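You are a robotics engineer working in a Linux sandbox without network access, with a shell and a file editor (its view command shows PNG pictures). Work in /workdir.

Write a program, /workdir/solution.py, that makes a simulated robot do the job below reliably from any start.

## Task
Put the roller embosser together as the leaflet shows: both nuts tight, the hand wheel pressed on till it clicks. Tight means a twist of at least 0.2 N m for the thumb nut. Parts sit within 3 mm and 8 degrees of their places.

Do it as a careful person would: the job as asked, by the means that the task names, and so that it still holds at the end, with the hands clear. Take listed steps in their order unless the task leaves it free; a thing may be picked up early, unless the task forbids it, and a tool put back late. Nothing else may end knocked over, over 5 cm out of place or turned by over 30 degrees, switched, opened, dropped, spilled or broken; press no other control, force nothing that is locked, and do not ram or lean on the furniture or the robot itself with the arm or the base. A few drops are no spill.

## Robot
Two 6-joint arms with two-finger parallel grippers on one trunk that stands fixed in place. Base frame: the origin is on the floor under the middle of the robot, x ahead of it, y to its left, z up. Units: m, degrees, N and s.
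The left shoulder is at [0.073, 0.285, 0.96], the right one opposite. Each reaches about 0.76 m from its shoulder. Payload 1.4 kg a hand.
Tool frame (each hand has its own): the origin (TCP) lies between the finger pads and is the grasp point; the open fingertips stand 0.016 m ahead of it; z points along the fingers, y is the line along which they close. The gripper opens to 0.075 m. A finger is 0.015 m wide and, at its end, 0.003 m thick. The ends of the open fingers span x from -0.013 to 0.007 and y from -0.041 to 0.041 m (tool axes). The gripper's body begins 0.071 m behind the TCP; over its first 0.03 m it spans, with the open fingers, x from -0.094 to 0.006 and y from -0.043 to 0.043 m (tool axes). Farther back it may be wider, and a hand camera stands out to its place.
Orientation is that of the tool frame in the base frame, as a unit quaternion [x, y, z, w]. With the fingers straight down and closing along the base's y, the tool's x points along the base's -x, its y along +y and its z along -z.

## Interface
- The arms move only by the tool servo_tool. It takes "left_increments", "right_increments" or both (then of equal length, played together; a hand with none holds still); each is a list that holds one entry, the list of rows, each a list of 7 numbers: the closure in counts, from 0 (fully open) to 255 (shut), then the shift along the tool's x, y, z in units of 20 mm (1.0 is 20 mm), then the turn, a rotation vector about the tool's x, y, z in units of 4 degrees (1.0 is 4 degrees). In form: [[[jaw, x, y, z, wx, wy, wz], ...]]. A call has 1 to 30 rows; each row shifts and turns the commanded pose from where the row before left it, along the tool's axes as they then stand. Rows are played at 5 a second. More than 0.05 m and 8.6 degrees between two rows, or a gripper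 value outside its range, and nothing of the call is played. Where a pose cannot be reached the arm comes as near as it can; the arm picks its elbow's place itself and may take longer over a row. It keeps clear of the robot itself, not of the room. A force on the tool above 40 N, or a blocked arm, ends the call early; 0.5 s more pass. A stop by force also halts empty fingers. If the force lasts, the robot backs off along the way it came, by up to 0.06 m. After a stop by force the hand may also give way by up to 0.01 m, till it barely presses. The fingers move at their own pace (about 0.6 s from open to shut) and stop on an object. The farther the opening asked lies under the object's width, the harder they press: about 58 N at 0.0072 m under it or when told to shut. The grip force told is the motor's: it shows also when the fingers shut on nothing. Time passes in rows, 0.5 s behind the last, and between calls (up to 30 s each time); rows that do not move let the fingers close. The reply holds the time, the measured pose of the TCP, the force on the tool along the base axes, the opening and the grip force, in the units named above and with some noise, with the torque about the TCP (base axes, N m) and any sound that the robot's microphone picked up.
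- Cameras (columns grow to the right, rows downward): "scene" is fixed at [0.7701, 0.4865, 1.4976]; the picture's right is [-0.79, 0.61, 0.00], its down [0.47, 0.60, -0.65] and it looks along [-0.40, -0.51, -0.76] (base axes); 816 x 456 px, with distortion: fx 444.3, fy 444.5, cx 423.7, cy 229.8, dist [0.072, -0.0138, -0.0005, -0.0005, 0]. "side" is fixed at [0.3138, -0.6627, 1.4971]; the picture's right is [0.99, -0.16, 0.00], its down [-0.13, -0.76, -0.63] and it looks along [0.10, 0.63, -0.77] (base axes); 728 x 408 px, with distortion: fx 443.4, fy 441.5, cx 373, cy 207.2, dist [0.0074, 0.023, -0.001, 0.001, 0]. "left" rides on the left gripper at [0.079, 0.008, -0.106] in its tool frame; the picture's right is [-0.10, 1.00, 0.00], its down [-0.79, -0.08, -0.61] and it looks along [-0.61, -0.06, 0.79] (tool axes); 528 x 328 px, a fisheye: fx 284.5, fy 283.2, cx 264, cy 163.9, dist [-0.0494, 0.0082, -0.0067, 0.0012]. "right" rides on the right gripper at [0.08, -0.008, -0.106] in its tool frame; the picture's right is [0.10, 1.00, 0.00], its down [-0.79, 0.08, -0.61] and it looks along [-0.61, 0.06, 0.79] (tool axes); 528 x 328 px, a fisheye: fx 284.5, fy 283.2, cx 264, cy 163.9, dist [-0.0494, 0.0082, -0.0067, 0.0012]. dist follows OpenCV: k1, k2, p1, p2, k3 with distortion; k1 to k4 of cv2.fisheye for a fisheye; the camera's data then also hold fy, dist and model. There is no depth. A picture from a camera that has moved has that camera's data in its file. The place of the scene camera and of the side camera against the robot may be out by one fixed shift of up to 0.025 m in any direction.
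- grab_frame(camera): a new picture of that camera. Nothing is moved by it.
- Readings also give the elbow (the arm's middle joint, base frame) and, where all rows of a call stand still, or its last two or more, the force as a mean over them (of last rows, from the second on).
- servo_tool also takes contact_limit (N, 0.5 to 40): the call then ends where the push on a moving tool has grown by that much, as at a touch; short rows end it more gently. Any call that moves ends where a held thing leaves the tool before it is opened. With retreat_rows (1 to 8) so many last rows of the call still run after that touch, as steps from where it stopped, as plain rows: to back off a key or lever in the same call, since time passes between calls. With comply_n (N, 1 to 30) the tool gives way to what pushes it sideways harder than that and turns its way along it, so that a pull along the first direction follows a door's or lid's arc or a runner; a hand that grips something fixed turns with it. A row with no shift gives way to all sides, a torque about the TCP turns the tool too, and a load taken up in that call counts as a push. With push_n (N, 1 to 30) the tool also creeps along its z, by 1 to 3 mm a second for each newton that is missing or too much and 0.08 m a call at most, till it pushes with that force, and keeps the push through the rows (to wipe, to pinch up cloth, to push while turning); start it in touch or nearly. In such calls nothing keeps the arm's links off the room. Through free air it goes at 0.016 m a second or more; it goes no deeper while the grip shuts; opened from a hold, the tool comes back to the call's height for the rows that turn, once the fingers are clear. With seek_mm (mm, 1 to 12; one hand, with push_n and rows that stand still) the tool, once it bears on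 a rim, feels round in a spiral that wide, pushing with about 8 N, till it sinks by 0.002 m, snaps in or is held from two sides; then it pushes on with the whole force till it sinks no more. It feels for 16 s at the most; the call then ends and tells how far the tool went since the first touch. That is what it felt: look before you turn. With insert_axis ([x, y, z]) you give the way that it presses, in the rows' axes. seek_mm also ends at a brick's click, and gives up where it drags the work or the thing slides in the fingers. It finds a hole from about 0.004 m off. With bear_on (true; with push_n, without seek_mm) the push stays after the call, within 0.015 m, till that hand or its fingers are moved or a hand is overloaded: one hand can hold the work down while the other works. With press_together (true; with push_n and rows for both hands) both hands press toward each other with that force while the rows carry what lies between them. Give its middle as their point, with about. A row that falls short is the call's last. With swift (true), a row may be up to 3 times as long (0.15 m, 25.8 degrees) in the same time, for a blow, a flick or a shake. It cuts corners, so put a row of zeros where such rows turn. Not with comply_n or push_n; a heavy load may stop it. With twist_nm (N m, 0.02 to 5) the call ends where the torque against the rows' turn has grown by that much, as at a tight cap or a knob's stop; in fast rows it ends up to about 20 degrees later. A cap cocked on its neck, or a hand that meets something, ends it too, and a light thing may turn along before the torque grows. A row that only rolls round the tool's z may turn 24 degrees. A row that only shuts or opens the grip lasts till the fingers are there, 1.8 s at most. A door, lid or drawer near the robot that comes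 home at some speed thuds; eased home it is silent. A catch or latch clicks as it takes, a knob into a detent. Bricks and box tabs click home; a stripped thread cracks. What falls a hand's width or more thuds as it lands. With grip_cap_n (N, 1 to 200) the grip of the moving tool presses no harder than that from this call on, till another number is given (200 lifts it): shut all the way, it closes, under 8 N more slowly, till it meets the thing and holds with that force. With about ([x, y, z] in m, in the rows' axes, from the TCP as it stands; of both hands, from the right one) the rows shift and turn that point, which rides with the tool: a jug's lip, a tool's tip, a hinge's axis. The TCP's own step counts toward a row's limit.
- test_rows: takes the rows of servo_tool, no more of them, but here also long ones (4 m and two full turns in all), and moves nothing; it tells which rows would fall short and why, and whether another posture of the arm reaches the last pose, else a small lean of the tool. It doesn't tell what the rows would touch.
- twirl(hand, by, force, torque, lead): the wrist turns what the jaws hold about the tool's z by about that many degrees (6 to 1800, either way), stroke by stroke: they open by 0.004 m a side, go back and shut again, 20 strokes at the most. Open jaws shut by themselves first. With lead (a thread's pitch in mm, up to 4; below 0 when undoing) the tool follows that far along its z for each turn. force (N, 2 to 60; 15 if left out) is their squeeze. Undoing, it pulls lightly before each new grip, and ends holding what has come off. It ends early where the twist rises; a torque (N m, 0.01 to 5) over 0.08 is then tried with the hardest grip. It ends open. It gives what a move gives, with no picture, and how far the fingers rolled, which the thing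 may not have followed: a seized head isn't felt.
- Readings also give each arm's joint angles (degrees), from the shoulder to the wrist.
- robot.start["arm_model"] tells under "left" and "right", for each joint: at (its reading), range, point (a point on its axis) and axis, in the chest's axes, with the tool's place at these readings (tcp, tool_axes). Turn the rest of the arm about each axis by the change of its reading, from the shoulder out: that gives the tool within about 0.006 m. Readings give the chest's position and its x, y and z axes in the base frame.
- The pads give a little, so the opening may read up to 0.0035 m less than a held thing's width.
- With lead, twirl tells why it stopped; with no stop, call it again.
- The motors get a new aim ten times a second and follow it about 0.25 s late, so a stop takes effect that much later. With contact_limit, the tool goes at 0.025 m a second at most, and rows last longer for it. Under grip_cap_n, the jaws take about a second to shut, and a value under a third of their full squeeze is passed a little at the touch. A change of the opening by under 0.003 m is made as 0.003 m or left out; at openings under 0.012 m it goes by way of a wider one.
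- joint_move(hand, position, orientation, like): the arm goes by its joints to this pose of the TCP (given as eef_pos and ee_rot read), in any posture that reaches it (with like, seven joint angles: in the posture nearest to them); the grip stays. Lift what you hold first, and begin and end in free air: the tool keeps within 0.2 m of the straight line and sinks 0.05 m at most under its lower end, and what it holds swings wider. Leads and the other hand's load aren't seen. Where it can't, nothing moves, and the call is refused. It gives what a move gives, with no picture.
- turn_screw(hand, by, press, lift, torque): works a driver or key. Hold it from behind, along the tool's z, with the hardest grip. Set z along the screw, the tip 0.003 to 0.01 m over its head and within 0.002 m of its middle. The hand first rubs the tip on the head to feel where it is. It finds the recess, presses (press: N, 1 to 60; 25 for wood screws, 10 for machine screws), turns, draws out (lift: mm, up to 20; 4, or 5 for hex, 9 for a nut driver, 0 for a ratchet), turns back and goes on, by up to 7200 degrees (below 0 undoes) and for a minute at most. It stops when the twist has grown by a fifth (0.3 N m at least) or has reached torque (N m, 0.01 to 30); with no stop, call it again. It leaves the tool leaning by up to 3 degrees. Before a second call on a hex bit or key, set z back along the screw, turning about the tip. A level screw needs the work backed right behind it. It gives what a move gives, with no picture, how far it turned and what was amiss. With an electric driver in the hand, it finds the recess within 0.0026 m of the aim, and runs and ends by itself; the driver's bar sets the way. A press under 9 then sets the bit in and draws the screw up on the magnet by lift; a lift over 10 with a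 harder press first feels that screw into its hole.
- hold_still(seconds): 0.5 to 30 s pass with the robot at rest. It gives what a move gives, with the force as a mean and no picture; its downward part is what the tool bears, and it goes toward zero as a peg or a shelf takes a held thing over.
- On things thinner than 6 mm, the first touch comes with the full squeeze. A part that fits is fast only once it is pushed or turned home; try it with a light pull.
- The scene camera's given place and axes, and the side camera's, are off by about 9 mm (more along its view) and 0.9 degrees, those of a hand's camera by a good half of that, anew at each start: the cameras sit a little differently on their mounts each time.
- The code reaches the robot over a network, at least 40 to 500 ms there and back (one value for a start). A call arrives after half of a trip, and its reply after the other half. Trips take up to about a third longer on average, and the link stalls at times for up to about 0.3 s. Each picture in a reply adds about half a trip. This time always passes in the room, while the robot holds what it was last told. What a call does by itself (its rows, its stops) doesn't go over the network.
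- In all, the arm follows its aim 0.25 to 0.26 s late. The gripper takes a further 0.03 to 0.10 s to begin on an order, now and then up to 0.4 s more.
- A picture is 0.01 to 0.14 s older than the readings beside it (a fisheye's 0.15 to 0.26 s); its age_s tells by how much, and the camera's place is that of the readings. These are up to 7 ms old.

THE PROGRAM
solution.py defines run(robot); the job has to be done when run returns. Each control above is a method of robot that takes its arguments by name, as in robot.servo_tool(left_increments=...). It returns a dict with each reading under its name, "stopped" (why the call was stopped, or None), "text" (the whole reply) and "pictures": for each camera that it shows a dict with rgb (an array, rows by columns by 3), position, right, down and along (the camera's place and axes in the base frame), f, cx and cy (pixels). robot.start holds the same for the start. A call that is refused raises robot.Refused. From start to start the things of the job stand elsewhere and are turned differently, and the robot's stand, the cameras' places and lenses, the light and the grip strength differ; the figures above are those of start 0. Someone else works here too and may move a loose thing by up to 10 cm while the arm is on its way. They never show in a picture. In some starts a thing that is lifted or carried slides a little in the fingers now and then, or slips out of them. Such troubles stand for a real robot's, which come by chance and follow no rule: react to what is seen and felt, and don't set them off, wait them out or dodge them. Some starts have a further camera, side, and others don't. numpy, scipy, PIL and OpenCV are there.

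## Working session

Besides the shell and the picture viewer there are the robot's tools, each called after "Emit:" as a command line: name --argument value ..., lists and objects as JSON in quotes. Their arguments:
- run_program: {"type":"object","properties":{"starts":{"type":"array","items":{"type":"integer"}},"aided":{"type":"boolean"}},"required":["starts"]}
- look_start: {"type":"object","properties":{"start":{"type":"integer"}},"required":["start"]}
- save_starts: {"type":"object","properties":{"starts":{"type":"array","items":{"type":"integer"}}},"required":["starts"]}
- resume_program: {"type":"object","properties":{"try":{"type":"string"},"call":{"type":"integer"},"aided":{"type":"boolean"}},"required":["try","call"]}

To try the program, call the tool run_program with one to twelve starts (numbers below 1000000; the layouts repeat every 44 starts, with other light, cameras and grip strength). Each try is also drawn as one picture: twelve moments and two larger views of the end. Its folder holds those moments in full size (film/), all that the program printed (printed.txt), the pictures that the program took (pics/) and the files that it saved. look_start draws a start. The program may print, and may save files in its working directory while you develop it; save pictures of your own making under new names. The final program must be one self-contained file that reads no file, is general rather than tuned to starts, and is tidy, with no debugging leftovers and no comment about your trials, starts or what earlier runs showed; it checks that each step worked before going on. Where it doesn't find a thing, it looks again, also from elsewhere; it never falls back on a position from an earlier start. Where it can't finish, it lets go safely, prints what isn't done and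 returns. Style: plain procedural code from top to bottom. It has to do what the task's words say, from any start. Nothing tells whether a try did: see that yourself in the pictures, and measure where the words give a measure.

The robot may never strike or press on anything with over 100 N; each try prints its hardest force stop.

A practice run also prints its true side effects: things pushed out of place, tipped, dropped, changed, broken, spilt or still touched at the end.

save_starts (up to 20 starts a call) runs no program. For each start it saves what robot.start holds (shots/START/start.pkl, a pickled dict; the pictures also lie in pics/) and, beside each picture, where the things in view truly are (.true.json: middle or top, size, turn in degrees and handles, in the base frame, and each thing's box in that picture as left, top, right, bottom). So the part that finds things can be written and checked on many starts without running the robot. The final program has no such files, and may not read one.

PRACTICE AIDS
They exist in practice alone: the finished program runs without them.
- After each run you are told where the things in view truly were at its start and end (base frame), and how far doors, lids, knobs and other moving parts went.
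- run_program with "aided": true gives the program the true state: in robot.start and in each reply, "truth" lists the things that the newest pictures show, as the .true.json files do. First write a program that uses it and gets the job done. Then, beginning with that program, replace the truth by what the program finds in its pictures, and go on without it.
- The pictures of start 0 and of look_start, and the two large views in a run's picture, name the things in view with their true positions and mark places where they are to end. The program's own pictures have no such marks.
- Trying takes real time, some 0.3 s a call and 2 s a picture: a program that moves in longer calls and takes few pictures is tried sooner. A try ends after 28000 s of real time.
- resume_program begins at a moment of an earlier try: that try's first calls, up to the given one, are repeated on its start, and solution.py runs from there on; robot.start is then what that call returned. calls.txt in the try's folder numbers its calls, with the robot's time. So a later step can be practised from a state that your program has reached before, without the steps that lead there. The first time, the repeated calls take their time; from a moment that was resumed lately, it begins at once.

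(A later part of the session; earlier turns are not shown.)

```bash
cd /workdir; cut -c1-210 runs/027_start8/log.txt | head -230
```

```text
[24] SURVEY t=29 fra59 bri61 rub39 flo40 fee66 whe60 pad62 pad56 hal52 hal53 hal50 hal53 dou51 dou35 nut79 nut70 missing []
[24] SAVED surveyed
[26] look F0.53 [ 0.01 -0.14 -0.  ]
[26] DRAG right 25 0.06 [-52.57 -10.38   0.    -0.     0.    85.76]
[27]        lag [ 0.67 -1.03  1.67  0.13 -0.18  0.2 ] F [-0.2, -0.3, 0.6] T [0.03, 0.02, -0.03] w 0.0749 
[28]        lag [ 0.34 -0.41  1.21 -0.12 -0.26  0.07] F [0.4, -1.2, 0.6] T [-0.02, 0.07, 0.0] w 0.0749 
[29]        lag [ 0.34 -0.91  0.01  0.21 -0.17 -0.06] F [-0.02, -0.36, 0.49] T [0.13, -0.1, -0.01] w 0.06 
[30]        lag [-9.85 12.12 -1.43  4.78  2.19 -6.22] F [-0.9, 4.1, 2.1] T [0.08, 0.55, -1.08] w 0.06 
[31]        lag [-13.06  20.37  -1.13   4.54   2.74  -3.13] F [3.4, 10.5, 1.1] T [-0.58, 0.72, -0.96] w 0.06 
[32]        lag [-1.46  1.29 -0.39  0.32  0.03 -0.22] F [-2.6, -0.8, 0.2] T [-0.01, 0.04, 0.01] w 0.06 
[33]        lag [-1.16  0.99 -0.29  0.32  0.03 -0.22] F [0.58, 0.74, -0.02] T [0.0, 0.05, 0.0] w 0.0749 
[34]        lag [-0.91  0.12 -2.84  0.31  0.17 -0.21] F [2.8, 0.9, -2.2] T [0.06, -0.04, -0.02] w 0.0749 
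[34] dragged, short by [ 13.01 -18.01   0.     0.02  -0.04  -1.69]
[36] fit_frame True [ 3.03 -3.87  0.   -0.    0.   -1.04]
[36] FRAME AT [372.15 -48.73 748.32] 122.64857438043416 t=69
[36] SAVED placed
[36] ==== SEAT 0 lower half bearing t=69
[36] PLAN half t=69 cpu 0.4 right cost 16 moves 1 rise 9.8 open 33 w 19 skew 0
[38] hover True 0.53 [ 0.19 -0.19 -0.17 -0.   -0.01 -0.33] beyond [-1.55  0.22  0.4  -0.01  0.04  0.13]
[45] take True w 18.2 [-1.1   0.    0.08  0.   -0.02  0.  ]
[47] look F0.60 [0.58 0.24 0.17] P0.49/418 slip [ 0.5  -0.08  0.3  -0.16 -0.77  0.31] at [ 0.13  1.96 86.57 -0.53  0.12 -0.62] true []
[48]    r0.0 [ 0.17  0.75 78.41  0.19 -0.21 -0.16] [-0.7, -0.9, -1.0]
[49]    r0.0 [-0.29 -0.92 77.01 -0.17 -0.21 -0.13] [-0.1, 0.4, 0.2]
[50]    r0.0 [ 0.12 -0.08 72.9  -0.28 -0.17 -0.13] [0.6, 0.4, 0.7]
[51]    r0.0 [-0.19  0.57 69.59 -0.17 -0.21 -0.13] [-2.3, -1.0, 1.0]
[52]    r0.0 [-0.52 -0.6  67.28 -0.35 -0.03 -0.14] [-0.6, 0.5, 1.2]
[53]    r0.0 [-0.88 -0.52 54.53 -0.13 -0.09 -0.03] [-0.3, -0.3, 1.3]
[54]    r0.0 [-1.53 -0.87 41.47 -0.13 -0.1  -0.03] [0.4, -0.5, 0.5]
[55]    r0.0 [-1.57 -0.65 28.41 -0.13 -0.1  -0.03] [0.2, 0.9, 0.6]
[56]    r0.0 [-0.72 -0.89 14.54 -0.15 -0.19  0.09] [1.2, 1.0, 0.6]
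[57]    r0.0 [-1.52 -0.8   8.92 -0.16 -0.2  -0.02] [-0.6, -0.4, 0.9]
[59] put_in True
[61] look F0.57 [ 0.25 -0.11 -0.12]
[61] CHECK true [(array([-0.4,  0.1,  0. ]), 0)]
[61] SAVED s0
[61] ==== SEAT 1 lower half bearing t=97
[61] PLAN half t=97 cpu 0.1 right cost 12 moves 1 rise 5.0 open 33 w 19 skew 0
[63] hover True 0.55 [ 0.33  0.14 -0.13 -0.   -0.01 -0.24] beyond [-0.8  -0.32  0.49  0.05  0.11 -0.05]
[68] take True w 18.2 [ 0.46  0.   -0.43  0.    0.19  0.  ]
[70] look F0.57 [ 0.03 -0.68 -0.12] P0.48/420 slip [-0.09  0.01 -0.29 -0.25  0.1  -0.69] at [-1.36  0.4  88.32  0.03 -0.37  0.93] true []
[72]    r0.0 [ 0.39 -1.59 78.66  0.01 -0.1   0.34] [0.0, -0.3, -0.4]
[73]    r0.0 [-0.07  0.54 73.78  0.15 -0.03  0.34] [0.6, 1.2, 0.0]
[74]    r0.0 [ 0.84 -0.46 71.35 -0.13 -0.17  0.35] [-3.1, -3.2, -0.6]
[75]    r0.0 [ 0.09  0.03 70.57 -0.03 -0.21  0.23] [-1.0, -0.7, 1.6]
[76]    r0.0 [ 0.27  0.33 66.06 -0.06 -0.32  0.23] [-0.1, 0.7, -0.5]
[77]    r0.0 [ 0.34  0.08 52.72 -0.06 -0.32  0.23] [-0.4, 0.0, -0.2]
[78]    r0.0 [ 0.27  0.16 39.88 -0.06 -0.32  0.23] [0.0, 0.2, 0.0]
[79]    r0.0 [-0.02 -0.09 26.34 -0.06 -0.32  0.23] [0.2, 0.5, 0.4]
[80]    r0.0 [ 0.06 -0.32 14.09 -0.05 -0.31  0.23] [0.1, -0.6, 2.3]
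[81]    r0.0 [ 0.06 -0.34  3.85 -0.05 -0.31  0.23] [0.5, -0.2, 0.1]
[83] put_in True
[85] look F0.53 [-0.53  1.51  0.49]
[85] CHECK true [(array([-0.6,  0.1,  0. ]), 0)]
[85] SAVED s1
[85] ==== SEAT 2 rubber roller t=128
[85] PLAN rubber t=128 cpu 0.2 left cost 21 moves 1 rise 0.0 open 39 w 30 skew 0
[88] hover True 0.30 [ 0.23  0.12 -0.1  -0.01  0.    0.59] beyond [ 0.03  0.98  0.4   0.03 -0.21  0.09]
[93] take True w 29.3 [-0.69  0.    0.26  0.   -0.03  0.  ]
[95] look F0.51 [-0.57 -1.12 -0.48] P0.45/690 slip [ 0.4  -0.    0.07 -0.    1.38 -0.08] at [ 2.82 -2.24 74.22  0.13 -2.01  0.97] true [(array([12.6, -1.8, 74. ]), 90)]
[99] look F0.43 [1.3  0.19 0.14] P0.40/696 slip [ 0.26 -0.12  0.71  0.    1.71  0.06] at [-1.38  3.02 26.54  0.14  0.71 -0.51] true [(array([ 8.1,  2.3, 27. ]), 93)]
[101]    r0.0 [-0.65  0.1  14.66  0.16  0.47 -0.15] [1.0, -0.1, -2.3]
[102]    r0.0 [-0.13  0.45 11.46  0.16  0.46 -0.15] [-0.5, -0.5, -1.2]
[103]    r0.0 [-0.88  0.32  8.74  0.16  0.46 -0.15] [-0.2, 0.5, -1.7]
[104]    r0.0 [-0.75 -0.26  5.67  0.11  0.56 -0.15] [-0.1, -0.8, -1.1]
[105]    r0.0 [ 0.8   0.04  2.38  0.11  0.56 -0.15] [0.6, -2.2, 0.6]
[106]    r0.0 [ 0.98 -0.09  1.82  0.06  0.41 -0.15] [-4.2, 4.5, 0.3]
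[107]    r1.5 [ 1.06  0.97  1.58  0.11  0.3  -0.24] [-1.8, 2.4, 1.6]
[109] put_in True
[111] look F0.51 [-0.21 -0.15 -0.12]
[111] CHECK true [(array([10.1, -0.2,  0. ]), 90)]
[111] SAVED s2
[111] ==== SEAT 3 double bearing t=165
[111] PLAN double t=165 cpu 0.1 right cost 5 moves 1 rise 0.5 open 33 w 19 skew 0
[114] hover True 0.64 [ 0.13  0.06 -0.3   0.01  0.01 -0.48] beyond [-0.95 -0.79 -0.04  0.08  0.15 -0.15]
[119] take True w 18.6 [-0.52  0.   -2.06  0.    0.08  0.  ]
[121] look F0.58 [ 0.14 -0.3   0.22] P0.63/543 slip [ 0.17 -0.04 -0.48 -0.29 -0.34 -0.11] at [-2.49  0.72 72.21 -0.31 -0.03  0.03] true [(array([-2.6,  0.4, 71. ]), 0)]
[123]    r0.0 [-0.05 -0.35 64.97 -0.05  0.01  0.02] [-1.9, -0.2, -0.6]
[124]    r0.0 [ 0.58 -1.38 62.46 -0.29 -0.02  0.03] [-0.1, 0.4, 1.1]
[125]    r0.0 [ 0.05  0.94 58.66  0.06 -0.03 -0.09] [-2.8, -1.6, 0.0]
[126]    r0.0 [ 1.19 -0.19 56.54 -0.04  0.01  0.02] [2.1, 0.7, 1.9]
[127]    r0.0 [-0.84  0.36 52.85 -0.05  0.01 -0.2 ] [-0.2, 0.2, 0.3]
[128]    r0.0 [-0.79 -0.19 39.51  0.06 -0.03 -0.2 ] [4.0, 2.8, -0.1]
[129]    r0.0 [ 0.6   0.06 26.96  0.18 -0.06 -0.1 ] [0.5, 0.5, 0.7]
[130]    r0.0 [ 0.69 -0.04 13.91  0.18 -0.06 -0.1 ] [-0.2, -0.7, 0.2]
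[131]    r0.0 [ 0.38 -0.22  2.67  0.08 -0.03 -0.09] [0.2, 1.0, 2.5]
[132]    r0.0 [-0.5  -0.13  2.28  0.07 -0.03 -0.2 ] [-1.3, -0.8, 4.0]
[133]    r1.5 [-0.15 -0.11  2.57  0.22  0.04 -0.1 ] [1.5, 0.6, 3.6]
[135] put_in True
[137] look F0.58 [ 0.09  0.25 -0.11]
[137] CHECK true [(array([-0.4,  0.1,  0. ]), 0)]
[137] SAVED s3
[137] ==== SEAT 4 double bearing t=198
[137] PLAN double t=198 cpu 1.3 right cost 112 moves 2 rise 0.0 open 46 w 32 skew 0
[139] hover True 0.48 [-10.04  -7.4    2.1   83.58  11.21  11.96] beyond [-1.67 -1.14  0.06 -0.11  0.19 -0.18]
[139] PLAN double t=203 cpu 0.1 right cost 5 moves 1 rise 0.5 open 33 w 19 skew 0
[141] hover True 0.52 [  3.48   1.67   1.99   2.05 -12.9    4.14] beyond [-1.13  0.65  0.39 -0.05  0.14  0.12]
[141] PLAN double t=207 cpu 0.1 right cost 5 moves 1 rise 0.7 open 33 w 19 skew 0
[143] hover True 0.51 [-0.04 -0.68  1.68 -1.11 -3.64 -1.83] beyond [-0.83 -0.78  0.25 -0.06  0.13 -0.17]
[149] take True w 18.6 [0.85 0.   0.66 0.   0.2  0.  ]
[151] look F0.62 [-1.21 -0.63 -0.13] P0.55/494 slip [-0.2   0.06 -0.3   0.95 -0.74 -0.64] at [-1.18 -0.5  73.06 -0.85  0.74  1.12] true [(array([-1.2, -0.7, 70. ]), 2)]
[153]    r0.0 [-0.22 -0.17 65.01  0.22  0.1  -0.01] [-0.5, -0.9, -0.5]
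[154]    r0.0 [-0.06  0.5  60.41  0.32  0.06 -0.02] [-5.8, -5.8, -2.1]
[155]    r0.0 [ 0.44  0.01 58.4   0.08  0.03 -0.02] [-3.0, -3.9, 0.7]
[156]    r0.0 [ 0.13  0.1  57.9   0.32  0.06 -0.02] [-1.3, -0.3, 1.6]
[157]    r0.0 [ 0.09 -0.05 52.5   0.58  0.09  0.01] [0.6, 0.4, 1.4]
[158]    r0.0 [-0.22 -0.18 38.49  0.54 -0.   -0.14] [-0.5, -0.4, 0.6]
[159]    r0.0 [-0.26 -0.08 26.08  0.65 -0.04 -0.14] [-0.2, 0.3, 0.5]
[160]    r0.0 [-0.32 -0.34 13.55  0.65 -0.04 -0.14] [-1.3, -0.3, 0.8]
[161]    r0.0 [ 0.04 -1.15  6.72  0.51 -0.11 -0.15] [1.5, 1.3, 3.7]
[162]    r0.0 [ 0.19 -1.13  6.72  0.37 -0.17 -0.26] [1.5, 3.0, 3.9]
[163]    r1.5 [ 0.09 -1.29  6.82  0.47 -0.22 -0.16] [5.5, 6.7, 2.7]
[164]    r2.7 [-0.11 -1.13  6.74  0.5  -0.46 -0.29] [5.7, 6.0, 4.1]
[165]    r3.9 [-0.13 -0.99  6.74  0.61 -0.5  -0.29] [4.5, 7.4, 2.4]
[166]    r5.1 [ 0.32 -0.32  6.64  0.68 -0.66 -0.17] [1.3, 2.3, 2.9]
[167]    r6.3 [ 0.88 -0.43  6.63  0.61 -0.89 -0.08] [2.4, 3.2, 5.0]
[168]    r7.5 [ 0.58 -0.36  6.74  0.61 -0.89 -0.08] [2.6, 2.6, 2.2]
[169]    r8.7 [ 0.42 -0.61  6.74  0.61 -0.89 -0.08] [4.1, 3.8, 2.8]
[169]    r0.0 [ 0.42 -0.61  6.74  0.61 -0.89 -0.08] [4.1, 3.8, 2.8]
[171] put_in False
[173] look F0.51 [-0.    1.85  0.5 ]
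[173] CHECK true [(array([-0.6,  0.1,  4. ]), 1)]
[173] SAVED s4
[173] ==== SEAT 5 flower roller t=253
[173] PLAN flower t=253 cpu 0.2 left cost 33 moves 1 rise 0.0 open 36 w 30 skew 0
[176] hover True 0.56 [-0.94 -0.17  1.44 -0.03  0.    0.64] beyond [-0.17  0.71  0.47  0.04 -0.17  0.18]
[180] take True w 29.3 [-0.82  0.    0.16  0.    0.19  0.  ]
[182] look F0.57 [-0.04 -0.92 -0.47] P0.46/708 slip [-0.09  0.07  0.08  0.   -0.13  0.16] at [ 0.83 -1.78 39.49  0.2  -0.49  0.6 ] true [(array([ 0.9, -1.4, 39. ]), 90)]
[186] look F0.53 [-0.2  -1.01 -0.02] P0.43/711 slip [-0.14  0.06  0.14  0.   -0.29  0.21] at [ 2.02 -0.13 18.26  0.07 -0.2  -0.25] true [(array([ 2. ,  0.3, 18. ]), 90)]
[188]    r0.0 [-0.87  0.48 16.67  0.03  0.29  0.09] [-5.3, 8.9, -4.2]
[189]    r0.0 [-1.92  0.63 15.22 -0.08  0.48  0.08] [0.4, -0.2, -3.2]
[190]    r0.0 [ 0.54  0.81  7.7  -0.02  0.14  0.09] [2.3, -2.6, -2.6]
[191]    r0.0 [ 0.04  0.49  5.67 -0.17  0.18  0.09] [6.9, -8.2, -2.3]
[192]    r0.0 [ 0.79 -0.69  4.28 -0.12  0.34  0.08] [-2.1, 3.8, -1.1]
[193]    r0.0 [ 0.6  -0.45  3.88 -0.12  0.34  0.08] [1.1, -0.8, -0.3]
[194]    r0.0 [ 0.48  0.09  3.97 -0.13  0.34  0.08] [2.4, -2.5, 0.3]
[195]    r1.5 [ 1.01 -0.37  3.57 -0.18  0.44  0.08] [-0.9, 2.5, -0.4]
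[197] put_in True
[199] look F0.55 [0.83 1.18 0.06]
[199] CHECK true [(array([0.3, 1.4, 2. ]), 88)]
[199] SAVED s5
[199] ==== SEAT 6 upper half bearing t=287
[199] PLAN half t=287 cpu 0.2 right cost 10 moves 1 rise 3.0 open 33 w 19 skew 0
[202] hover True 0.60 [ 0.15  0.61 -0.22  0.   -0.01 -0.27] beyond [-1.13 -0.81  0.87  0.01  0.2  -0.12]
[209] take True w 18.2 [0.2  0.   0.59 0.   0.1  0.  ]
[211] look F0.56 [-0.23 -0.16  0.21] P0.46/299 slip [-0.62  0.12  0.03  0.41 -0.06 -0.08] at [-2.68 -1.35 41.84  0.01  0.55 -0.33] true [(array([-3.1, -0.5, 42. ]), 180)]
[213]    r0.0 [-0.1   0.65 35.22  0.22  0.11  0.14] [-1.6, -0.7, -1.2]
[214]    r0.0 [-0.43 -1.11 33.01  0.01  0.19  0.11] [-4.8, -3.0, -1.1]
[215]    r0.0 [-0.24 -1.18 30.7  -0.1   0.23  0.26] [0.6, -0.2, 1.7]
[216]    r0.0 [-0.44 -0.37 28.1  -0.1   0.22  0.12] [0.2, -0.1, 0.6]
[217]    r0.0 [-0.48 -0.04 24.7  -0.1   0.22  0.12] [0.4, -0.1, 0.7]
[218]    r0.0 [ 0.73 -0.28 20.88 -0.28  0.05  0.15] [0.6, 0.0, 0.1]
[219]    r0.0 [ 0.6  -0.36  8.25 -0.27  0.05  0.12] [-0.3, -0.7, -0.2]
[220]    r0.0 [-0.08 -0.69  3.23 -0.09  0.23  0.12] [-0.6, 0.6, 2.3]
[222] put_in True
[224] look F0.56 [ 0.72 -0.67 -0.12]
[224] CHECK true [(array([-0.4,  0.1,  0. ]), 180)]
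[224] SAVED s6
[224] ==== SEAT 7 upper half bearing t=316
[224] PLAN half t=316 cpu 0.2 right cost 11 moves 1 rise 3.0 open 33 w 19 skew 0
[226] hover True 0.54 [ 0.43 -0.1   0.17  0.01 -0.01  0.04] beyond [-0.47  0.51  0.11  0.1   0.03  0.12]
[231] take True w 18.2 [-0.88  0.   -1.87  0.   -0.18  0.  ]
[233] look F0.52 [-0.13 -0.15 -0.08] P0.47/297 slip [-0.69  0.15  0.5   0.12 -0.89  0.17] at [-2.58 -2.24 43.39 -0.68  0.03  0.21] true [(array([-3.1, -1.9, 42. ]), 180)]
[235]    r0.0 [ 0.    1.06 34.45  0.04  0.03  0.06] [3.0, 4.8, -0.8]
[236]    r0.0 [ 0.06  0.03 31.24 -0.13 -0.15 -0.05] [3.9, 3.7, 0.3]
[237]    r0.0 [-0.05 -0.1  27.93 -0.24 -0.11 -0.05] [-0.1, 0.4, 1.1]
[238]    r0.0 [ 0.65 -0.35 25.62 -0.42 -0.29 -0.05] [0.0, -1.0, 1.2]
[239]    r0.0 [-0.25  0.33 21.34 -0.21 -0.36 -0.27] [-4.1, -5.3, 0.5]
[240]    r0.0 [ 0.91  0.46  9.38 -0.2  -0.36 -0.05] [0.1, 1.5, 1.9]
[241]    r0.0 [ 0.53  0.23  8.89 -0.2  -0.36 -0.05] [1.7, 2.4, 4.8]
[242]    r1.5 [ 0.57  0.11  9.18 -0.1  -0.4   0.06] [1.7, 1.3, 4.1]
[243]    r2.7 [ 0.48  0.14  9.38 -0.2  -0.37  0.2 ] [2.4, 2.2, 4.0]
[244]    r3.9 [ 0.84 -0.21  9.47 -0.2  -0.36  0.2 ] [1.4, 2.2, 3.6]
[245]    r5.1 [ 1.1  -0.23  9.47 -0.13 -0.51  0.19] [1.8, 0.7, 3.9]
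[246]    r6.3 [-0.09 -0.41  9.09 -0.13 -0.51 -0.06] [1.3, 2.3, 5.1]
[247]    r7.5 [ 0.47 -0.33  9.29 -0.38 -0.54  0.06] [2.1, 3.0, 4.9]
[248]    r8.7 [ 0.29 -0.52  9.28  0.01 -0.44  0.05] [1.7, 2.6, 4.5]
[248]    r0.0 [ 0.29 -0.52  9.28  0.01 -0.44  0.05] [1.7, 2.6, 4.5]
[250] put_in False
[252] look F0.50 [0.   0.27 0.18]
[252] CHECK true [(array([-0.6,  0.1,  4. ]), 179)]
[252] SAVED s7
[252] ==== SEAT 8 spring pad t=358
[252] PLAN pad t=358 cpu 0.2 right cost 11 moves 1 rise 0.0 open 33 w 19 skew 0
[254] hover True 0.61 [-0.08  0.04 -0.2  -0.    0.    0.  ] beyond [-0.62 -0.88 -0.1   0.06 -0.01 -0.09]
[261] take True w 18.2 [-0.4   0.   -0.97  0.   -0.16  0.  ]
[263] look F0.51 [-0.03  0.55  0.06] P0.53/295 slip [-1.7  -0.03 -0.39 -0.27  2.65  0.17] at [-5.61 -1.91 31.24  2.64 -0.17 -0.31] true [(array([-5.6, -2.4, 30. ]), 0)]
[266] look F0.55 [-0.5   0.26 -0.03] P0.48/298 slip [-1.16 -0.04 -0.42 -0.08 -0.8  -0.05] at [ 0.34  0.42 19.9  -3.23  0.25  0.43] true [(array([ 0.5, -0.4, 19. ]), 2)]
[269] look F0.53 [ 0.3  -0.16 -0.03] P0.53/300 slip [-0.77 -0.11 -0.8  -0.38 -1.3   0.58] at [ 1.26  1.42 20.87 -0.55 -0.46 -0.34] true [(array([ 1. ,  0.4, 19. ]), 1)]
[270]    r0.0 [ 0.08 -0.18 21.94 -0.15  0.02 -0.27] [-1.3, -1.6, -0.6]
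[271]    r0.0 [ 0.33 -1.23 19.43 -0.26  0.05 -0.27] [0.2, -0.5, 0.9]
[272]    r0.0 [ 0.49  0.31 15.92 -0.05 -0.02 -0.27] [0.1, 0.1, 1.4]
[273]    r0.0 [ 0.44 -0.28 13.91 -0.04 -0.02 -0.27] [0.1, -0.5, 1.3]
[274]    r0.0 [ 0.29  0.77 12.51  0.06 -0.06 -0.27] [-0.1, -0.2, 3.3]
[275]    r0.0 [-0.12  0.97  5.78  0.32 -0.03 -0.31] [-0.3, -0.5, 0.4]
[276]    r0.0 [ 0.11  0.98  1.46  0.21  0.02 -0.28] [1.3, 0.7, 4.7]
[278] put_in True
[280] look F0.49 [ 0.09 -1.01 -0.22]
[280] CHECK true [(array([-0.4,  0.1,  0. ]), 0)]
[280] SAVED s8
[280] ==== SEAT 9 spring pad t=389
[280] PLAN pad t=389 cpu 0.1 right cost 30 moves 1 rise 0.0 open 25 w 19 skew 0
[282] hover True 0.62 [ 0.39  0.29  0.38  0.   -0.   -0.54] beyond [-0.71  0.36 -0.27  0.09  0.06  0.07]
[287] take True w 18.2 [-0.48  0.    0.09  0.   -0.11  0.  ]
[289] look F0.53 [ 0.06  0.32 -0.01] P0.53/289 slip [ 0.02 -0.01 -0.34  0.02 -0.59 -0.24] at [-2.17 -0.75 30.94 -0.67 -0.31  0.6 ] true [(array([-2.2, -2.4, 29. ]), 0)]
[291]    r0.0 [ 0.15  1.15 20.91  0.1   0.17 -0.14] [-3.6, -4.3, -2.1]
[292]    r0.0 [ 0.43 -0.03 17.79  0.1   0.17 -0.14] [-1.2, -1.5, 1.1]
[293]    r0.0 [ 0.14  0.07 14.99 -0.15  0.14 -0.14] [1.2, 1.0, 0.2]
[294]    r0.0 [ 0.27  0.1  14.48 -0.15  0.14 -0.14] [1.4, 1.1, 0.2]
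[295]    r0.0 [ 0.3   0.2  13.78 -0.01  0.21 -0.14] [1.8, 2.4, 3.7]
[296]    r1.5 [-0.76  0.51  7.59  0.35  0.2  -0.26] [4.1, 5.3, 1.7]
[297]    r0.0 [ 0.84  0.81  6.46 -0.22 -0.08 -0.02] [4.3, 5.0, 5.3]
[298]    r1.5 [-0.16  0.32  6.38  0.21  0.13 -0.14] [0.4, 1.4, 3.3]
[299]    r2.7 [-0.08  0.39  6.37  0.17  0.02 -0.03] [1.6, 2.3, 3.2]
[300]    r3.9 [-0.33  0.31  6.58  0.02 -0.05 -0.14] [5.0, 5.8, 3.3]
[301]    r5.1 [ 0.4   0.49  6.27  0.2  -0.23 -0.15] [0.9, -0.3, 2.9]
[302]    r6.3 [ 0.35  0.82  6.68  0.03 -0.05 -0.25] [3.0, 3.6, 3.8]
[303]    r7.5 [ 0.61  0.68  6.57  0.13 -0.08 -0.14] [2.4, 2.8, 3.6]
[304]    r8.7 [-0.1   0.44  6.69  0.1  -0.19 -0.37] [3.0, 2.4, 3.9]
[304]    r0.0 [-0.1   0.44  6.69  0.1  -0.19 -0.37] [3.0, 2.4, 3.9]
[306] put_in False
[308] look F0.51 [ 0.03 -0.02  0.2 ]
[308] CHECK true [(array([-0.6,  0.1,  4. ]), 1)]
[308] SAVED s9
[308] ==== SEAT 10 top bridge t=432
[308] PLAN bridge t=432 cpu 0.1 left cost 9 moves 1 rise 0.0 open 38 w 24 skew 0
[311] hover True 0.77 [ 0.62  0.93  0.29  0.08  1.64 -0.41] beyond [ 0.16  0.73  0.17  0.06 -0.04  0.03]
[316] take True w 23.2 [ 0.02  0.   -0.1   0.    0.17  0.  ]
[318] look F0.59 [-0.05 -1.   -0.36] P0.54/979 slip [-0.8   0.13  0.35  0.04 -0.3  -0.33] at [ 3.23 -1.04 24.58 -0.05 -0.81  0.98] true [(array([ 1.5, -0.6, 25. ]), 0)]
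[320]    r0.0 [ 0.31 -0.45 22.99  0.17 -0.12  0.07] [0.3, 0.0, -1.2]
[321]    r0.0 [ 0.18 -0.02 22.38  0.15 -0.12 -0.19] [-4.6, 6.0, -2.6]
```

View /workdir/runs/027_start8/film.png

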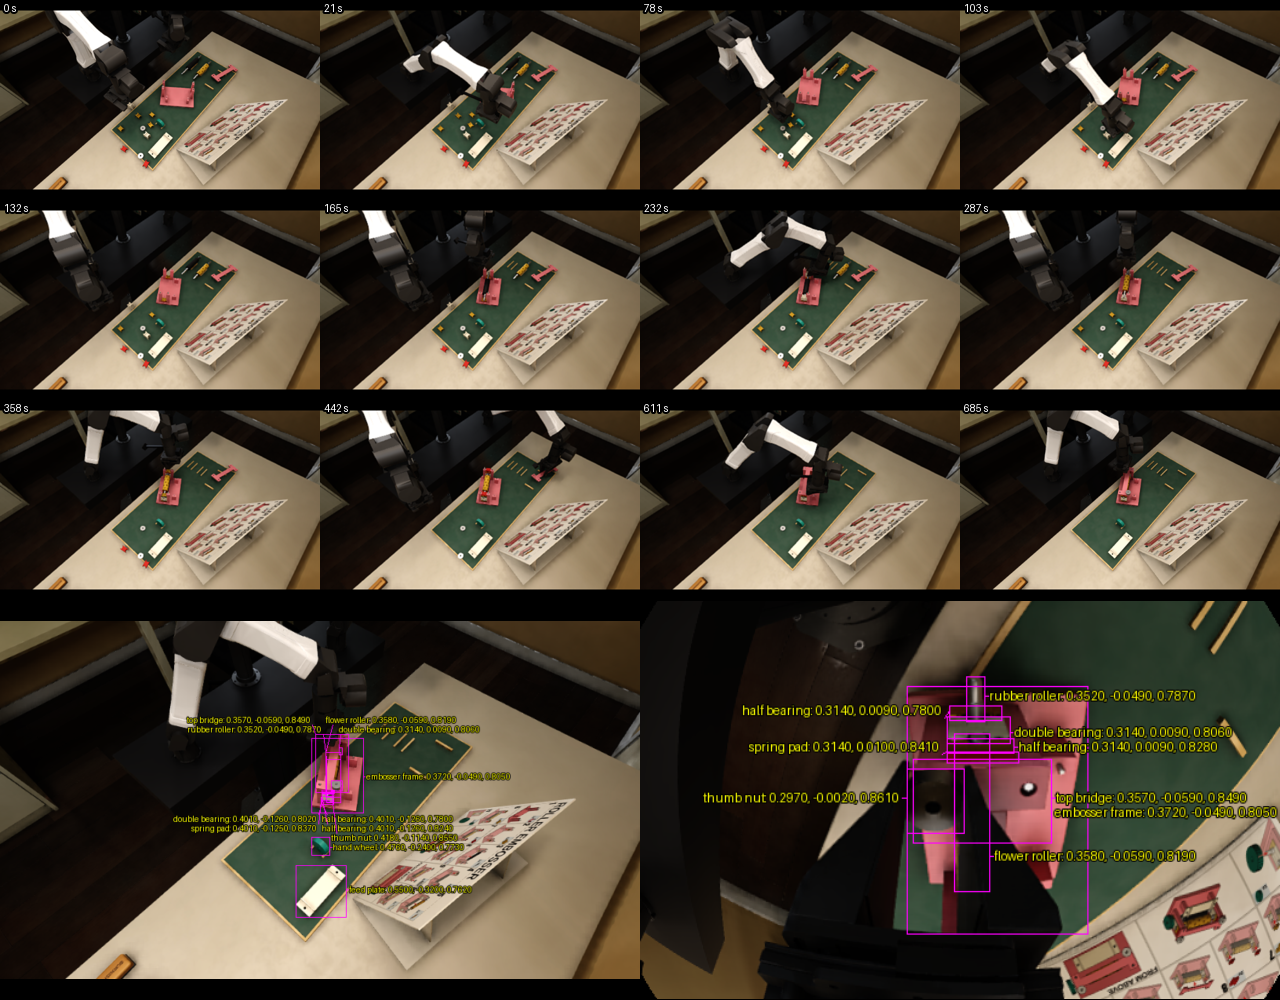

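```bash
cd /workdir; cut -c1-170 runs/027_start8/log.txt | tail -n +231 | head -135
```

```text
[322]    r0.0 [-1.62 -0.54 22.4   0.19  0.29 -0.2 ] [-0.4, -0.1, 0.0]
[323]    r1.5 [ 1.29  1.1  16.88  0.15 -0.38 -0.38] [0.4, -1.3, -0.9]
[324]    r0.0 [-0.62  0.76 16.03  0.12  0.13 -0.45] [0.4, -1.2, 1.7]
[325]    r0.0 [-0.41 -0.19 15.14  0.12  0.13 -0.45] [1.6, -1.6, 2.0]
[326]    r1.5 [-0.34  0.09 14.76  0.07  0.23 -0.45] [-0.6, 1.5, -0.4]
[327]    r2.7 [-0.08 -0.04 14.06 -0.1   0.28 -0.6 ] [-2.6, 2.4, -0.9]
[328]    r3.9 [-0.15 -0.07 13.92  0.1   0.39 -0.61] [-2.8, 4.0, -0.5]
[329]    r5.1 [-0.2   0.16 13.81  0.24  0.59 -0.72] [-1.6, 2.4, -0.4]
[330]    r6.3 [-0.41  0.08 13.87  0.28  0.76 -0.79] [-1.3, 2.3, -0.7]
[331]    r7.5 [-0.42  0.45 13.68  0.31  0.5  -0.52] [-4.2, 5.7, -1.7]
[332]    r8.7 [ 0.51 -0.25 11.41  0.49  0.45 -0.22] [-2.4, 3.7, -1.2]
[332]    r0.0 [ 0.51 -0.25 11.41  0.49  0.45 -0.22] [-2.4, 3.7, -1.2]
[334] look F0.54 [-0.54  0.46  0.15] P0.53/940 slip [-0.89  0.11  0.04 -0.05 -1.29 -0.12] at [ 0.84  0.35 26.74 -0.22  0.36 -0.74] true [(array([-0.2,  0.5, 27. ]), 1)]
[336]    r0.0 [-1.87  0.81 27.39 -0.2   0.6  -0.14] [0.0, 0.8, -0.4]
[337]    r0.0 [ 0.39  0.87 22.43 -0.19  0.34 -0.07] [-0.2, -1.2, 0.4]
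[338]    r0.0 [-0.4   0.16 19.58 -0.14  0.51 -0.03] [-0.1, -0.6, 0.2]
[339]    r0.0 [ 0.22  0.33 16.28 -0.14  0.51 -0.03] [0.2, -0.5, 0.0]
[340]    r0.0 [-0.66  1.46 12.57 -0.21  0.59 -0.14] [4.2, -4.7, 1.0]
[341]    r0.0 [-0.51 -0.4   3.69 -0.18  0.34  0.03] [-0.3, -0.7, 2.5]
[342]    r0.0 [-0.63 -0.07  2.82 -0.3   0.79  0.12] [1.0, -1.3, 4.1]
[343]    r1.5 [-0.63 -0.25  2.33 -0.29  0.53  0.03] [0.6, -1.3, 4.6]
[345] put_in True
[347] look F0.47 [ 0.23 -0.5   0.1 ]
[347] CHECK true [(array([-1.6,  0.2,  2. ]), 1)]
[347] SAVED s10
[347] ==== SEAT 11 thumb nut t=490
[347] PLAN nut t=490 cpu 0.2 right cost 10 moves 1 rise 0.0 open 40 w 26 skew 0
[350] hover True 0.67 [0.1  0.28 0.33 0.   0.01 0.04] beyond [-1.   -1.01  0.26 -0.01  0.09 -0.1 ]
[356] take True w 23.9 [-0.45  0.   -1.44  0.    0.05  0.  ]
[358] look F0.65 [0.72 1.12 0.12] P0.62/204 slip [ 0.59 -0.01 -1.08 -0.21 -0.35 -0.  ] at [-4.24  1.81 21.88  0.11 -0.29 -0.26] true [(array([-4.8,  1.4, 21. ]), 1)]
[360]    r0.0 [-0.61  0.39 18.53 -0.22  0.08  0.22] [3.0, 1.0, 0.0]
[361]    r0.0 [-0.48 -0.34 16.13 -0.47  0.05  0.12] [1.1, -0.2, 0.5]
[362]    r0.0 [ 0.77  0.01 13.21 -0.32  0.12  0.23] [0.2, 0.6, -0.2]
[363]    r0.0 [ 0.39 -0.41 10.21 -0.57  0.09  0.23] [-0.5, -0.7, 0.4]
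[364]    r0.0 [ 0.37  0.1   8.12 -0.5  -0.06 -0.24] [2.7, 2.7, 0.9]
[365]    r0.0 [ 0.3   0.22  6.92 -0.57  0.09 -0.13] [2.8, 2.0, 2.8]
[367] put_in True
[369] look F0.49 [ 0.44 -0.02 -0.1 ]
[369] CHECK true [(array([-1.,  0.,  6.]), 0)]
[369] SAVED nut369
[370]        lag [ 2.17 -2.08  1.08  0.31 -0.02 -0.17] F [1.5, 0.6, 0.8] T [0.01, -0.02, -0.02] w 0.0429 
[371] look F0.51 [0.27 0.52 0.23]
[372]        lag [ 3.09 -1.45  2.07  0.52 -0.3   0.04] F [1.5, 1.0, 0.4] T [-0.08, 0.03, -0.03] w 0.0429 
[373]        lag [-0.19  1.03  0.92  0.56  0.27  0.45] F [5.2, 3.7, 0.4] T [-0.07, 0.05, 0.07] w 0.0243 
[374]        lag [ 1.89 -2.05 -1.03  0.04 -0.   -0.22] F [5.0, 2.0, 1.6] T [-0.04, 0.07, -0.05] w 0.0433 
[375]        lag [-1.49  1.93 -1.68  0.64  0.62  0.51] F [-5.3, 0.2, -1.1] T [-0.14, 0.01, -0.01] w 0.0236 
[376]        lag [ 1.49 -1.85 -0.93  0.04  0.    0.04] F [5.8, 3.0, 0.1] T [-0.02, 0.1, -0.07] w 0.0426 
[377]        lag [-0.49  1.23 -1.38  0.58  0.53  0.61] F [4.9, 3.8, -0.1] T [0.01, 0.06, 0.06] w 0.0236 
[378]        lag [ 1.19 -3.05 -1.53 -0.07  0.47 -0.32] F [-3.4, -1.7, -0.4] T [-0.02, -0.01, -0.04] w 0.0426 
[379]        lag [-1.19  1.63 -1.48  0.74  0.56  0.45] F [-2.6, 1.6, -0.2] T [0.0, -0.21, 0.11] w 0.0236 
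[380]        lag [ 1.39 -2.85 -1.23 -0.16  0.12 -0.06] F [0.5, 0.6, 0.3] T [0.01, 0.02, -0.04] w 0.0426 
[381]        lag [-0.89  1.33 -1.58  0.58  0.53  0.7 ] F [-3.8, 0.4, -0.7] T [0.07, -0.22, 0.06] w 0.0236 
[382]        lag [ 0.99 -2.65 -1.03 -0.12 -0.04 -0.06] F [4.9, 2.8, 0.8] T [-0.02, 0.04, -0.06] w 0.0426 
[383]        lag [-0.79  1.73 -1.28  0.68  0.47  0.61] F [5.9, 3.0, 0.2] T [0.01, 0.09, 0.06] w 0.0236 
[384]        lag [ 1.99 -3.35 -1.23 -0.04  0.32 -0.31] F [4.9, 3.1, -0.3] T [-0.05, 0.05, -0.02] w 0.0426 
[385]        lag [-1.49  1.43 -1.58  0.68  0.47  0.45] F [1.3, 2.3, 0.9] T [0.05, -0.14, 0.08] w 0.0236 
[386]        lag [ 0.89 -1.75 -1.03 -0.1   0.22 -0.06] F [5.5, 2.9, 1.3] T [-0.01, 0.08, -0.05] w 0.0426 
[387]        lag [-0.49  1.13 -1.18  0.46  0.33  0.61] F [6.9, 3.9, -0.1] T [-0.11, 0.17, 0.05] w 0.0236 
[388]        lag [ 1.29 -1.75 -1.43  0.06  0.26  0.1 ] F [-1.5, -1.1, 0.1] T [0.01, -0.05, -0.03] w 0.0426 
[389]        lag [-0.09  0.13 -1.38  0.44  0.08  0.71] F [8.4, 3.8, -0.1] T [-0.04, 0.27, 0.12] w 0.0236 
[390]        lag [ 0.89 -2.65 -0.83 -0.    0.16  0.04] F [-2.7, -2.6, -0.2] T [0.06, -0.05, -0.06] w 0.0426 
[391]        lag [-0.69  1.13 -1.58  0.68  0.47  0.61] F [1.3, 1.0, 1.3] T [0.14, -0.1, 0.06] w 0.0236 
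[392]        lag [-0.01 -2.65 -1.43  0.25  0.13  0.04] F [3.9, 2.3, 0.9] T [0.0, 0.04, -0.05] w 0.0426 
[393]        lag [-0.79  0.63 -0.98  0.46  0.33  0.45] F [6.2, 1.7, 0.5] T [-0.02, 0.16, 0.06] w 0.0236 
[394]        lag [ 0.79 -3.55 -1.53  0.    0.16 -0.31] F [-4.9, -0.8, -1.0] T [-0.01, -0.06, -0.05] w 0.0426 
[395] STOPPED servo_tool stopped in row 11 (right hand): the torque grew by the amount asked; the commanded pose is now the measured one
[395]        lag [ 0. -0.  0.  0.  0.  0.] F [0.8, 1.3, 1.5] T [-0.08, -0.07, -0.05] w 0.0236 stopped in row 11 (right hand): the torque grew by the amount asked; the com
[396]        lag [-0.2  -0.    0.   -0.04  0.11 -0.  ] F [-0.84, 0.28, 0.24] T [-0.12, -0.05, -0.01] w 0.0232 
[397]        lag [-0.07 -0.65 -0.2  -0.03  0.09  2.24] F [-2.1, -1.7, -0.1] T [0.15, -0.15, 0.19] w 0.0232 
[398]        lag [-0.03 -0.63 -0.2  -0.08 -0.17  2.47] F [1.1, 1.4, 1.6] T [0.01, 0.16, 0.26] w 0.0232 
[399]        lag [ 0.02 -0.8  -0.2   0.03 -0.16  2.42] F [-0.3, -0.5, -0.4] T [0.01, 0.1, 0.22] w 0.0232 
[400]        lag [ 0.05 -0.87 -0.2   0.05 -0.29  2.5 ] F [0.0, -1.1, -0.2] T [0.03, 0.1, 0.2] w 0.0232 
[401]        lag [ 0.08 -0.83 -0.3   0.02 -0.19  2.78] F [0.4, -0.7, 0.3] T [0.12, 0.08, 0.24] w 0.0232 
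[402]        lag [ 0.01 -0.78 -0.3   0.03 -0.31  3.02] F [3.5, 0.3, 0.3] T [0.13, 0.08, 0.28] w 0.0232 
[403]        lag [-0.05 -1.2  -0.4   0.03 -0.33  3.25] F [3.3, 0.3, 1.4] T [0.1, 0.04, 0.28] w 0.0232 
[404]        lag [-0.45  0.   -0.6   0.02 -0.34  1.49] F [1.76, 0.9, 0.27] T [0.03, 0.01, 0.04] w 0.0433 
[405]        lag [-1.83 -0.21 -1.49 -0.27  0.08  0.91] F [-6.3, -3.8, -1.2] T [0.02, -0.08, 0.07] w 0.0433 
[405] SCREWED True t=619
[405] SAVED s11
[405] ==== SEAT 12 thumb nut t=619
[405] PLAN nut t=619 cpu 0.2 right cost 10 moves 1 rise 0.0 open 40 w 26 skew 0
[407] hover True 0.78 [ 1.2   1.04  0.28  0.    0.01 -0.87] beyond [ 0.42  0.59 -0.15  0.14  0.17  0.05]
[414] take True w 24.7 [-0.21  0.   -0.3   0.   -0.16  0.  ]
[416] look F0.49 [-1.38 -0.02 -0.48] P0.54/211 slip [ 0.17 -0.02 -0.65 -0.29 -0.05 -0.  ] at [-1.12  2.86 21.23  0.3  -0.35  1.15] true [(array([ 0.5,  1. , 20. ]), 1)]
[418]    r0.0 [-1.36 -0.62 19.33 -0.1  -0.02 -0.33] [-3.4, -4.8, -1.7]
[419]    r0.0 [-1.15 -2.14 16.71 -0.34 -0.09 -0.32] [3.5, 4.3, 0.9]
[420]    r0.0 [-0.65 -0.7  12.1   0.02 -0.04 -0.33] [-4.8, -4.5, -1.3]
[421]    r0.0 [-0.07 -1.49 11.59 -0.34 -0.08 -0.32] [0.3, 1.2, 2.2]
[422]    r0.0 [ 0.48 -1.37 11.48 -0.33 -0.08 -0.22] [2.6, 1.5, 3.7]
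[423]    r1.5 [ 0.67 -1.17 11.68 -0.71 -0.24 -0.21] [3.5, 3.5, 4.9]
[424]    r2.7 [ 0.22 -0.97 11.59 -1.04 -0.17 -0.05] [0.9, 2.2, 4.3]
[425]    r3.9 [-0.74 -1.26 11.71 -1.09 -0.4  -0.31] [3.1, 5.9, 4.4]
[426]    r5.1 [-0.33 -0.94 11.8  -1.07 -0.28 -0.31] [4.5, 5.8, 2.7]
[426]    r0.0 [-0.33 -0.94 11.8  -1.07 -0.28 -0.31] [4.5, 5.8, 2.7]
[428] look F0.48 [-0.49  0.45  0.11] P0.57/209 slip [ 0.25  0.   -0.74 -0.3   0.02 -0.  ] at [-0.38  3.83 14.69  1.16  0.39  0.02] true [(array([ 0.5,  1. , 14. ]), 2)]
[430]    r0.0 [ 0.88  1.07 17.97  0.04 -0.07 -0.06] [-0.2, -0.7, -0.4]
[431]    r0.0 [ 0.53  0.15 16.37 -0.32 -0.12 -0.16] [0.7, 0.8, 0.3]
[432]    r0.0 [ 0.92 -0.97 15.06 -0.58 -0.3  -0.15] [-0.4, 0.4, 0.6]
[433]    r0.0 [ 0.6  -0.68 11.66 -0.47 -0.32 -0.15] [0.6, 0.6, 0.1]
[434]    r0.0 [-0.1  -0.5  11.17 -0.58 -0.3  -0.15] [0.7, 1.6, 4.1]
[435]    r1.5 [-0.08 -0.52 11.27 -0.72 -0.39 -0.15] [1.1, 2.9, 1.5]
[436]    r2.7 [ 0.33 -0.21 11.26 -0.69 -0.27 -0.04] [1.3, 1.7, 2.1]
[437]    r3.9 [-0.85  0.8   7.48 -0.23 -0.26  0.06] [1.9, 2.3, 0.8]
[439] put_in True
[441] look F0.47 [ 0.2  -1.11 -0.01]
[441] CHECK true [(array([ 0.3, -1.2,  6. ]), 0)]
[441] SAVED nut441
[442]        lag [-1.15 -1.13 -0.03  0.37 -0.11  0.41] F [2.0, 4.1, 1.0] T [-0.05, 0.02, -0.02] w 0.0426 
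[443] look F0.63 [-0.02  1.87  0.13]
[444]        lag [-0.76 -1.49  2.47  0.46 -0.58  0.37] F [-0.5, -3.4, 1.7] T [0.11, -0.02, 0.01] w 0.0426 
[445]        lag [-5.15  2.63  2.69  1.1   0.67  1.25] F [1.1, 1.6, 2.0] T [0.06, 0.01, 0.1] w 0.0236 
[446]        lag [-5.15  2.43  2.49  1.1   0.67  1.25] F [0.69, 3.14, 1.62] T [-0.15, -0.02, 0.07] w 0.0232 
[447]        lag [-5.11  2.54  2.29  1.3   0.69  1.08] F [-3.2, -1.5, 0.0] T [0.05, 0.06, 0.11] w 0.0232 
[448]        lag [-4.68  3.48  2.29  1.29  0.53  1.55] F [-0.3, 1.0, 0.7] T [0.16, -0.05, 0.09] w 0.0232 
[449]        lag [-4.3   3.92  2.59  1.43  0.43  1.15] F [2.1, 4.5, 2.4] T [-0.03, 0.15, 0.06] w 0.0232 
[450]        lag [-4.14  4.19  2.49  1.41  0.53  1.31] F [0.5, 2.3, 2.1] T [0.03, -0.05, 0.07] w 0.0232 
[451]        lag [-3.76  4.57  2.29  1.44  0.47  1.67] F [0.1, 1.6, 1.6] T [0.05, -0.1, 0.04] w 0.0232 
[452]        lag [-3.45  4.84  2.39  1.57  0.36  1.72] F [0.7, 3.2, 1.0] T [0.0, -0.05, 0.05] w 0.0232 
[453]        lag [-2.93  5.22  2.49  1.49  0.36  1.66] F [-0.1, 0.5, 1.4] T [0.22, -0.26, 0.03] w 0.0232 
[454]        lag [-2.5   5.31  2.59  1.8   0.11  1.35] F [2.9, 5.2, 1.2] T [-0.14, -0.02, 0.11] w 0.0232 
[455]        lag [-2.27  5.53  2.29  1.7   0.26  1.69] F [-0.2, 0.5, 0.7] T [0.19, -0.22, 0.02] w 0.0232 
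[456] Traceback (most recent call last):
  File "HOOKS", line 87, in _
  File "SRC", line 2223, in run
  File "HOOKS", line 6, in <lambda>
    np.set_printoptions(suppress=True,precision=2,linewidth=200)
                                           ^^^^^^^^^^^^^^^
  File "HOOKS", line 84, in _
  File "SRC", line 2211, in fit_part
  File "HOOKS", line 6, in <lambda>
    np.set_printoptions(suppress=True,precision=2,linewidth=200)
                                           ^^^^^^^^^^^^^^^
  File "HOOKS", line 77, in _
  File "SRC", line 2140, in screw_down
  File "HOOKS", line 6, in <lambda>
```

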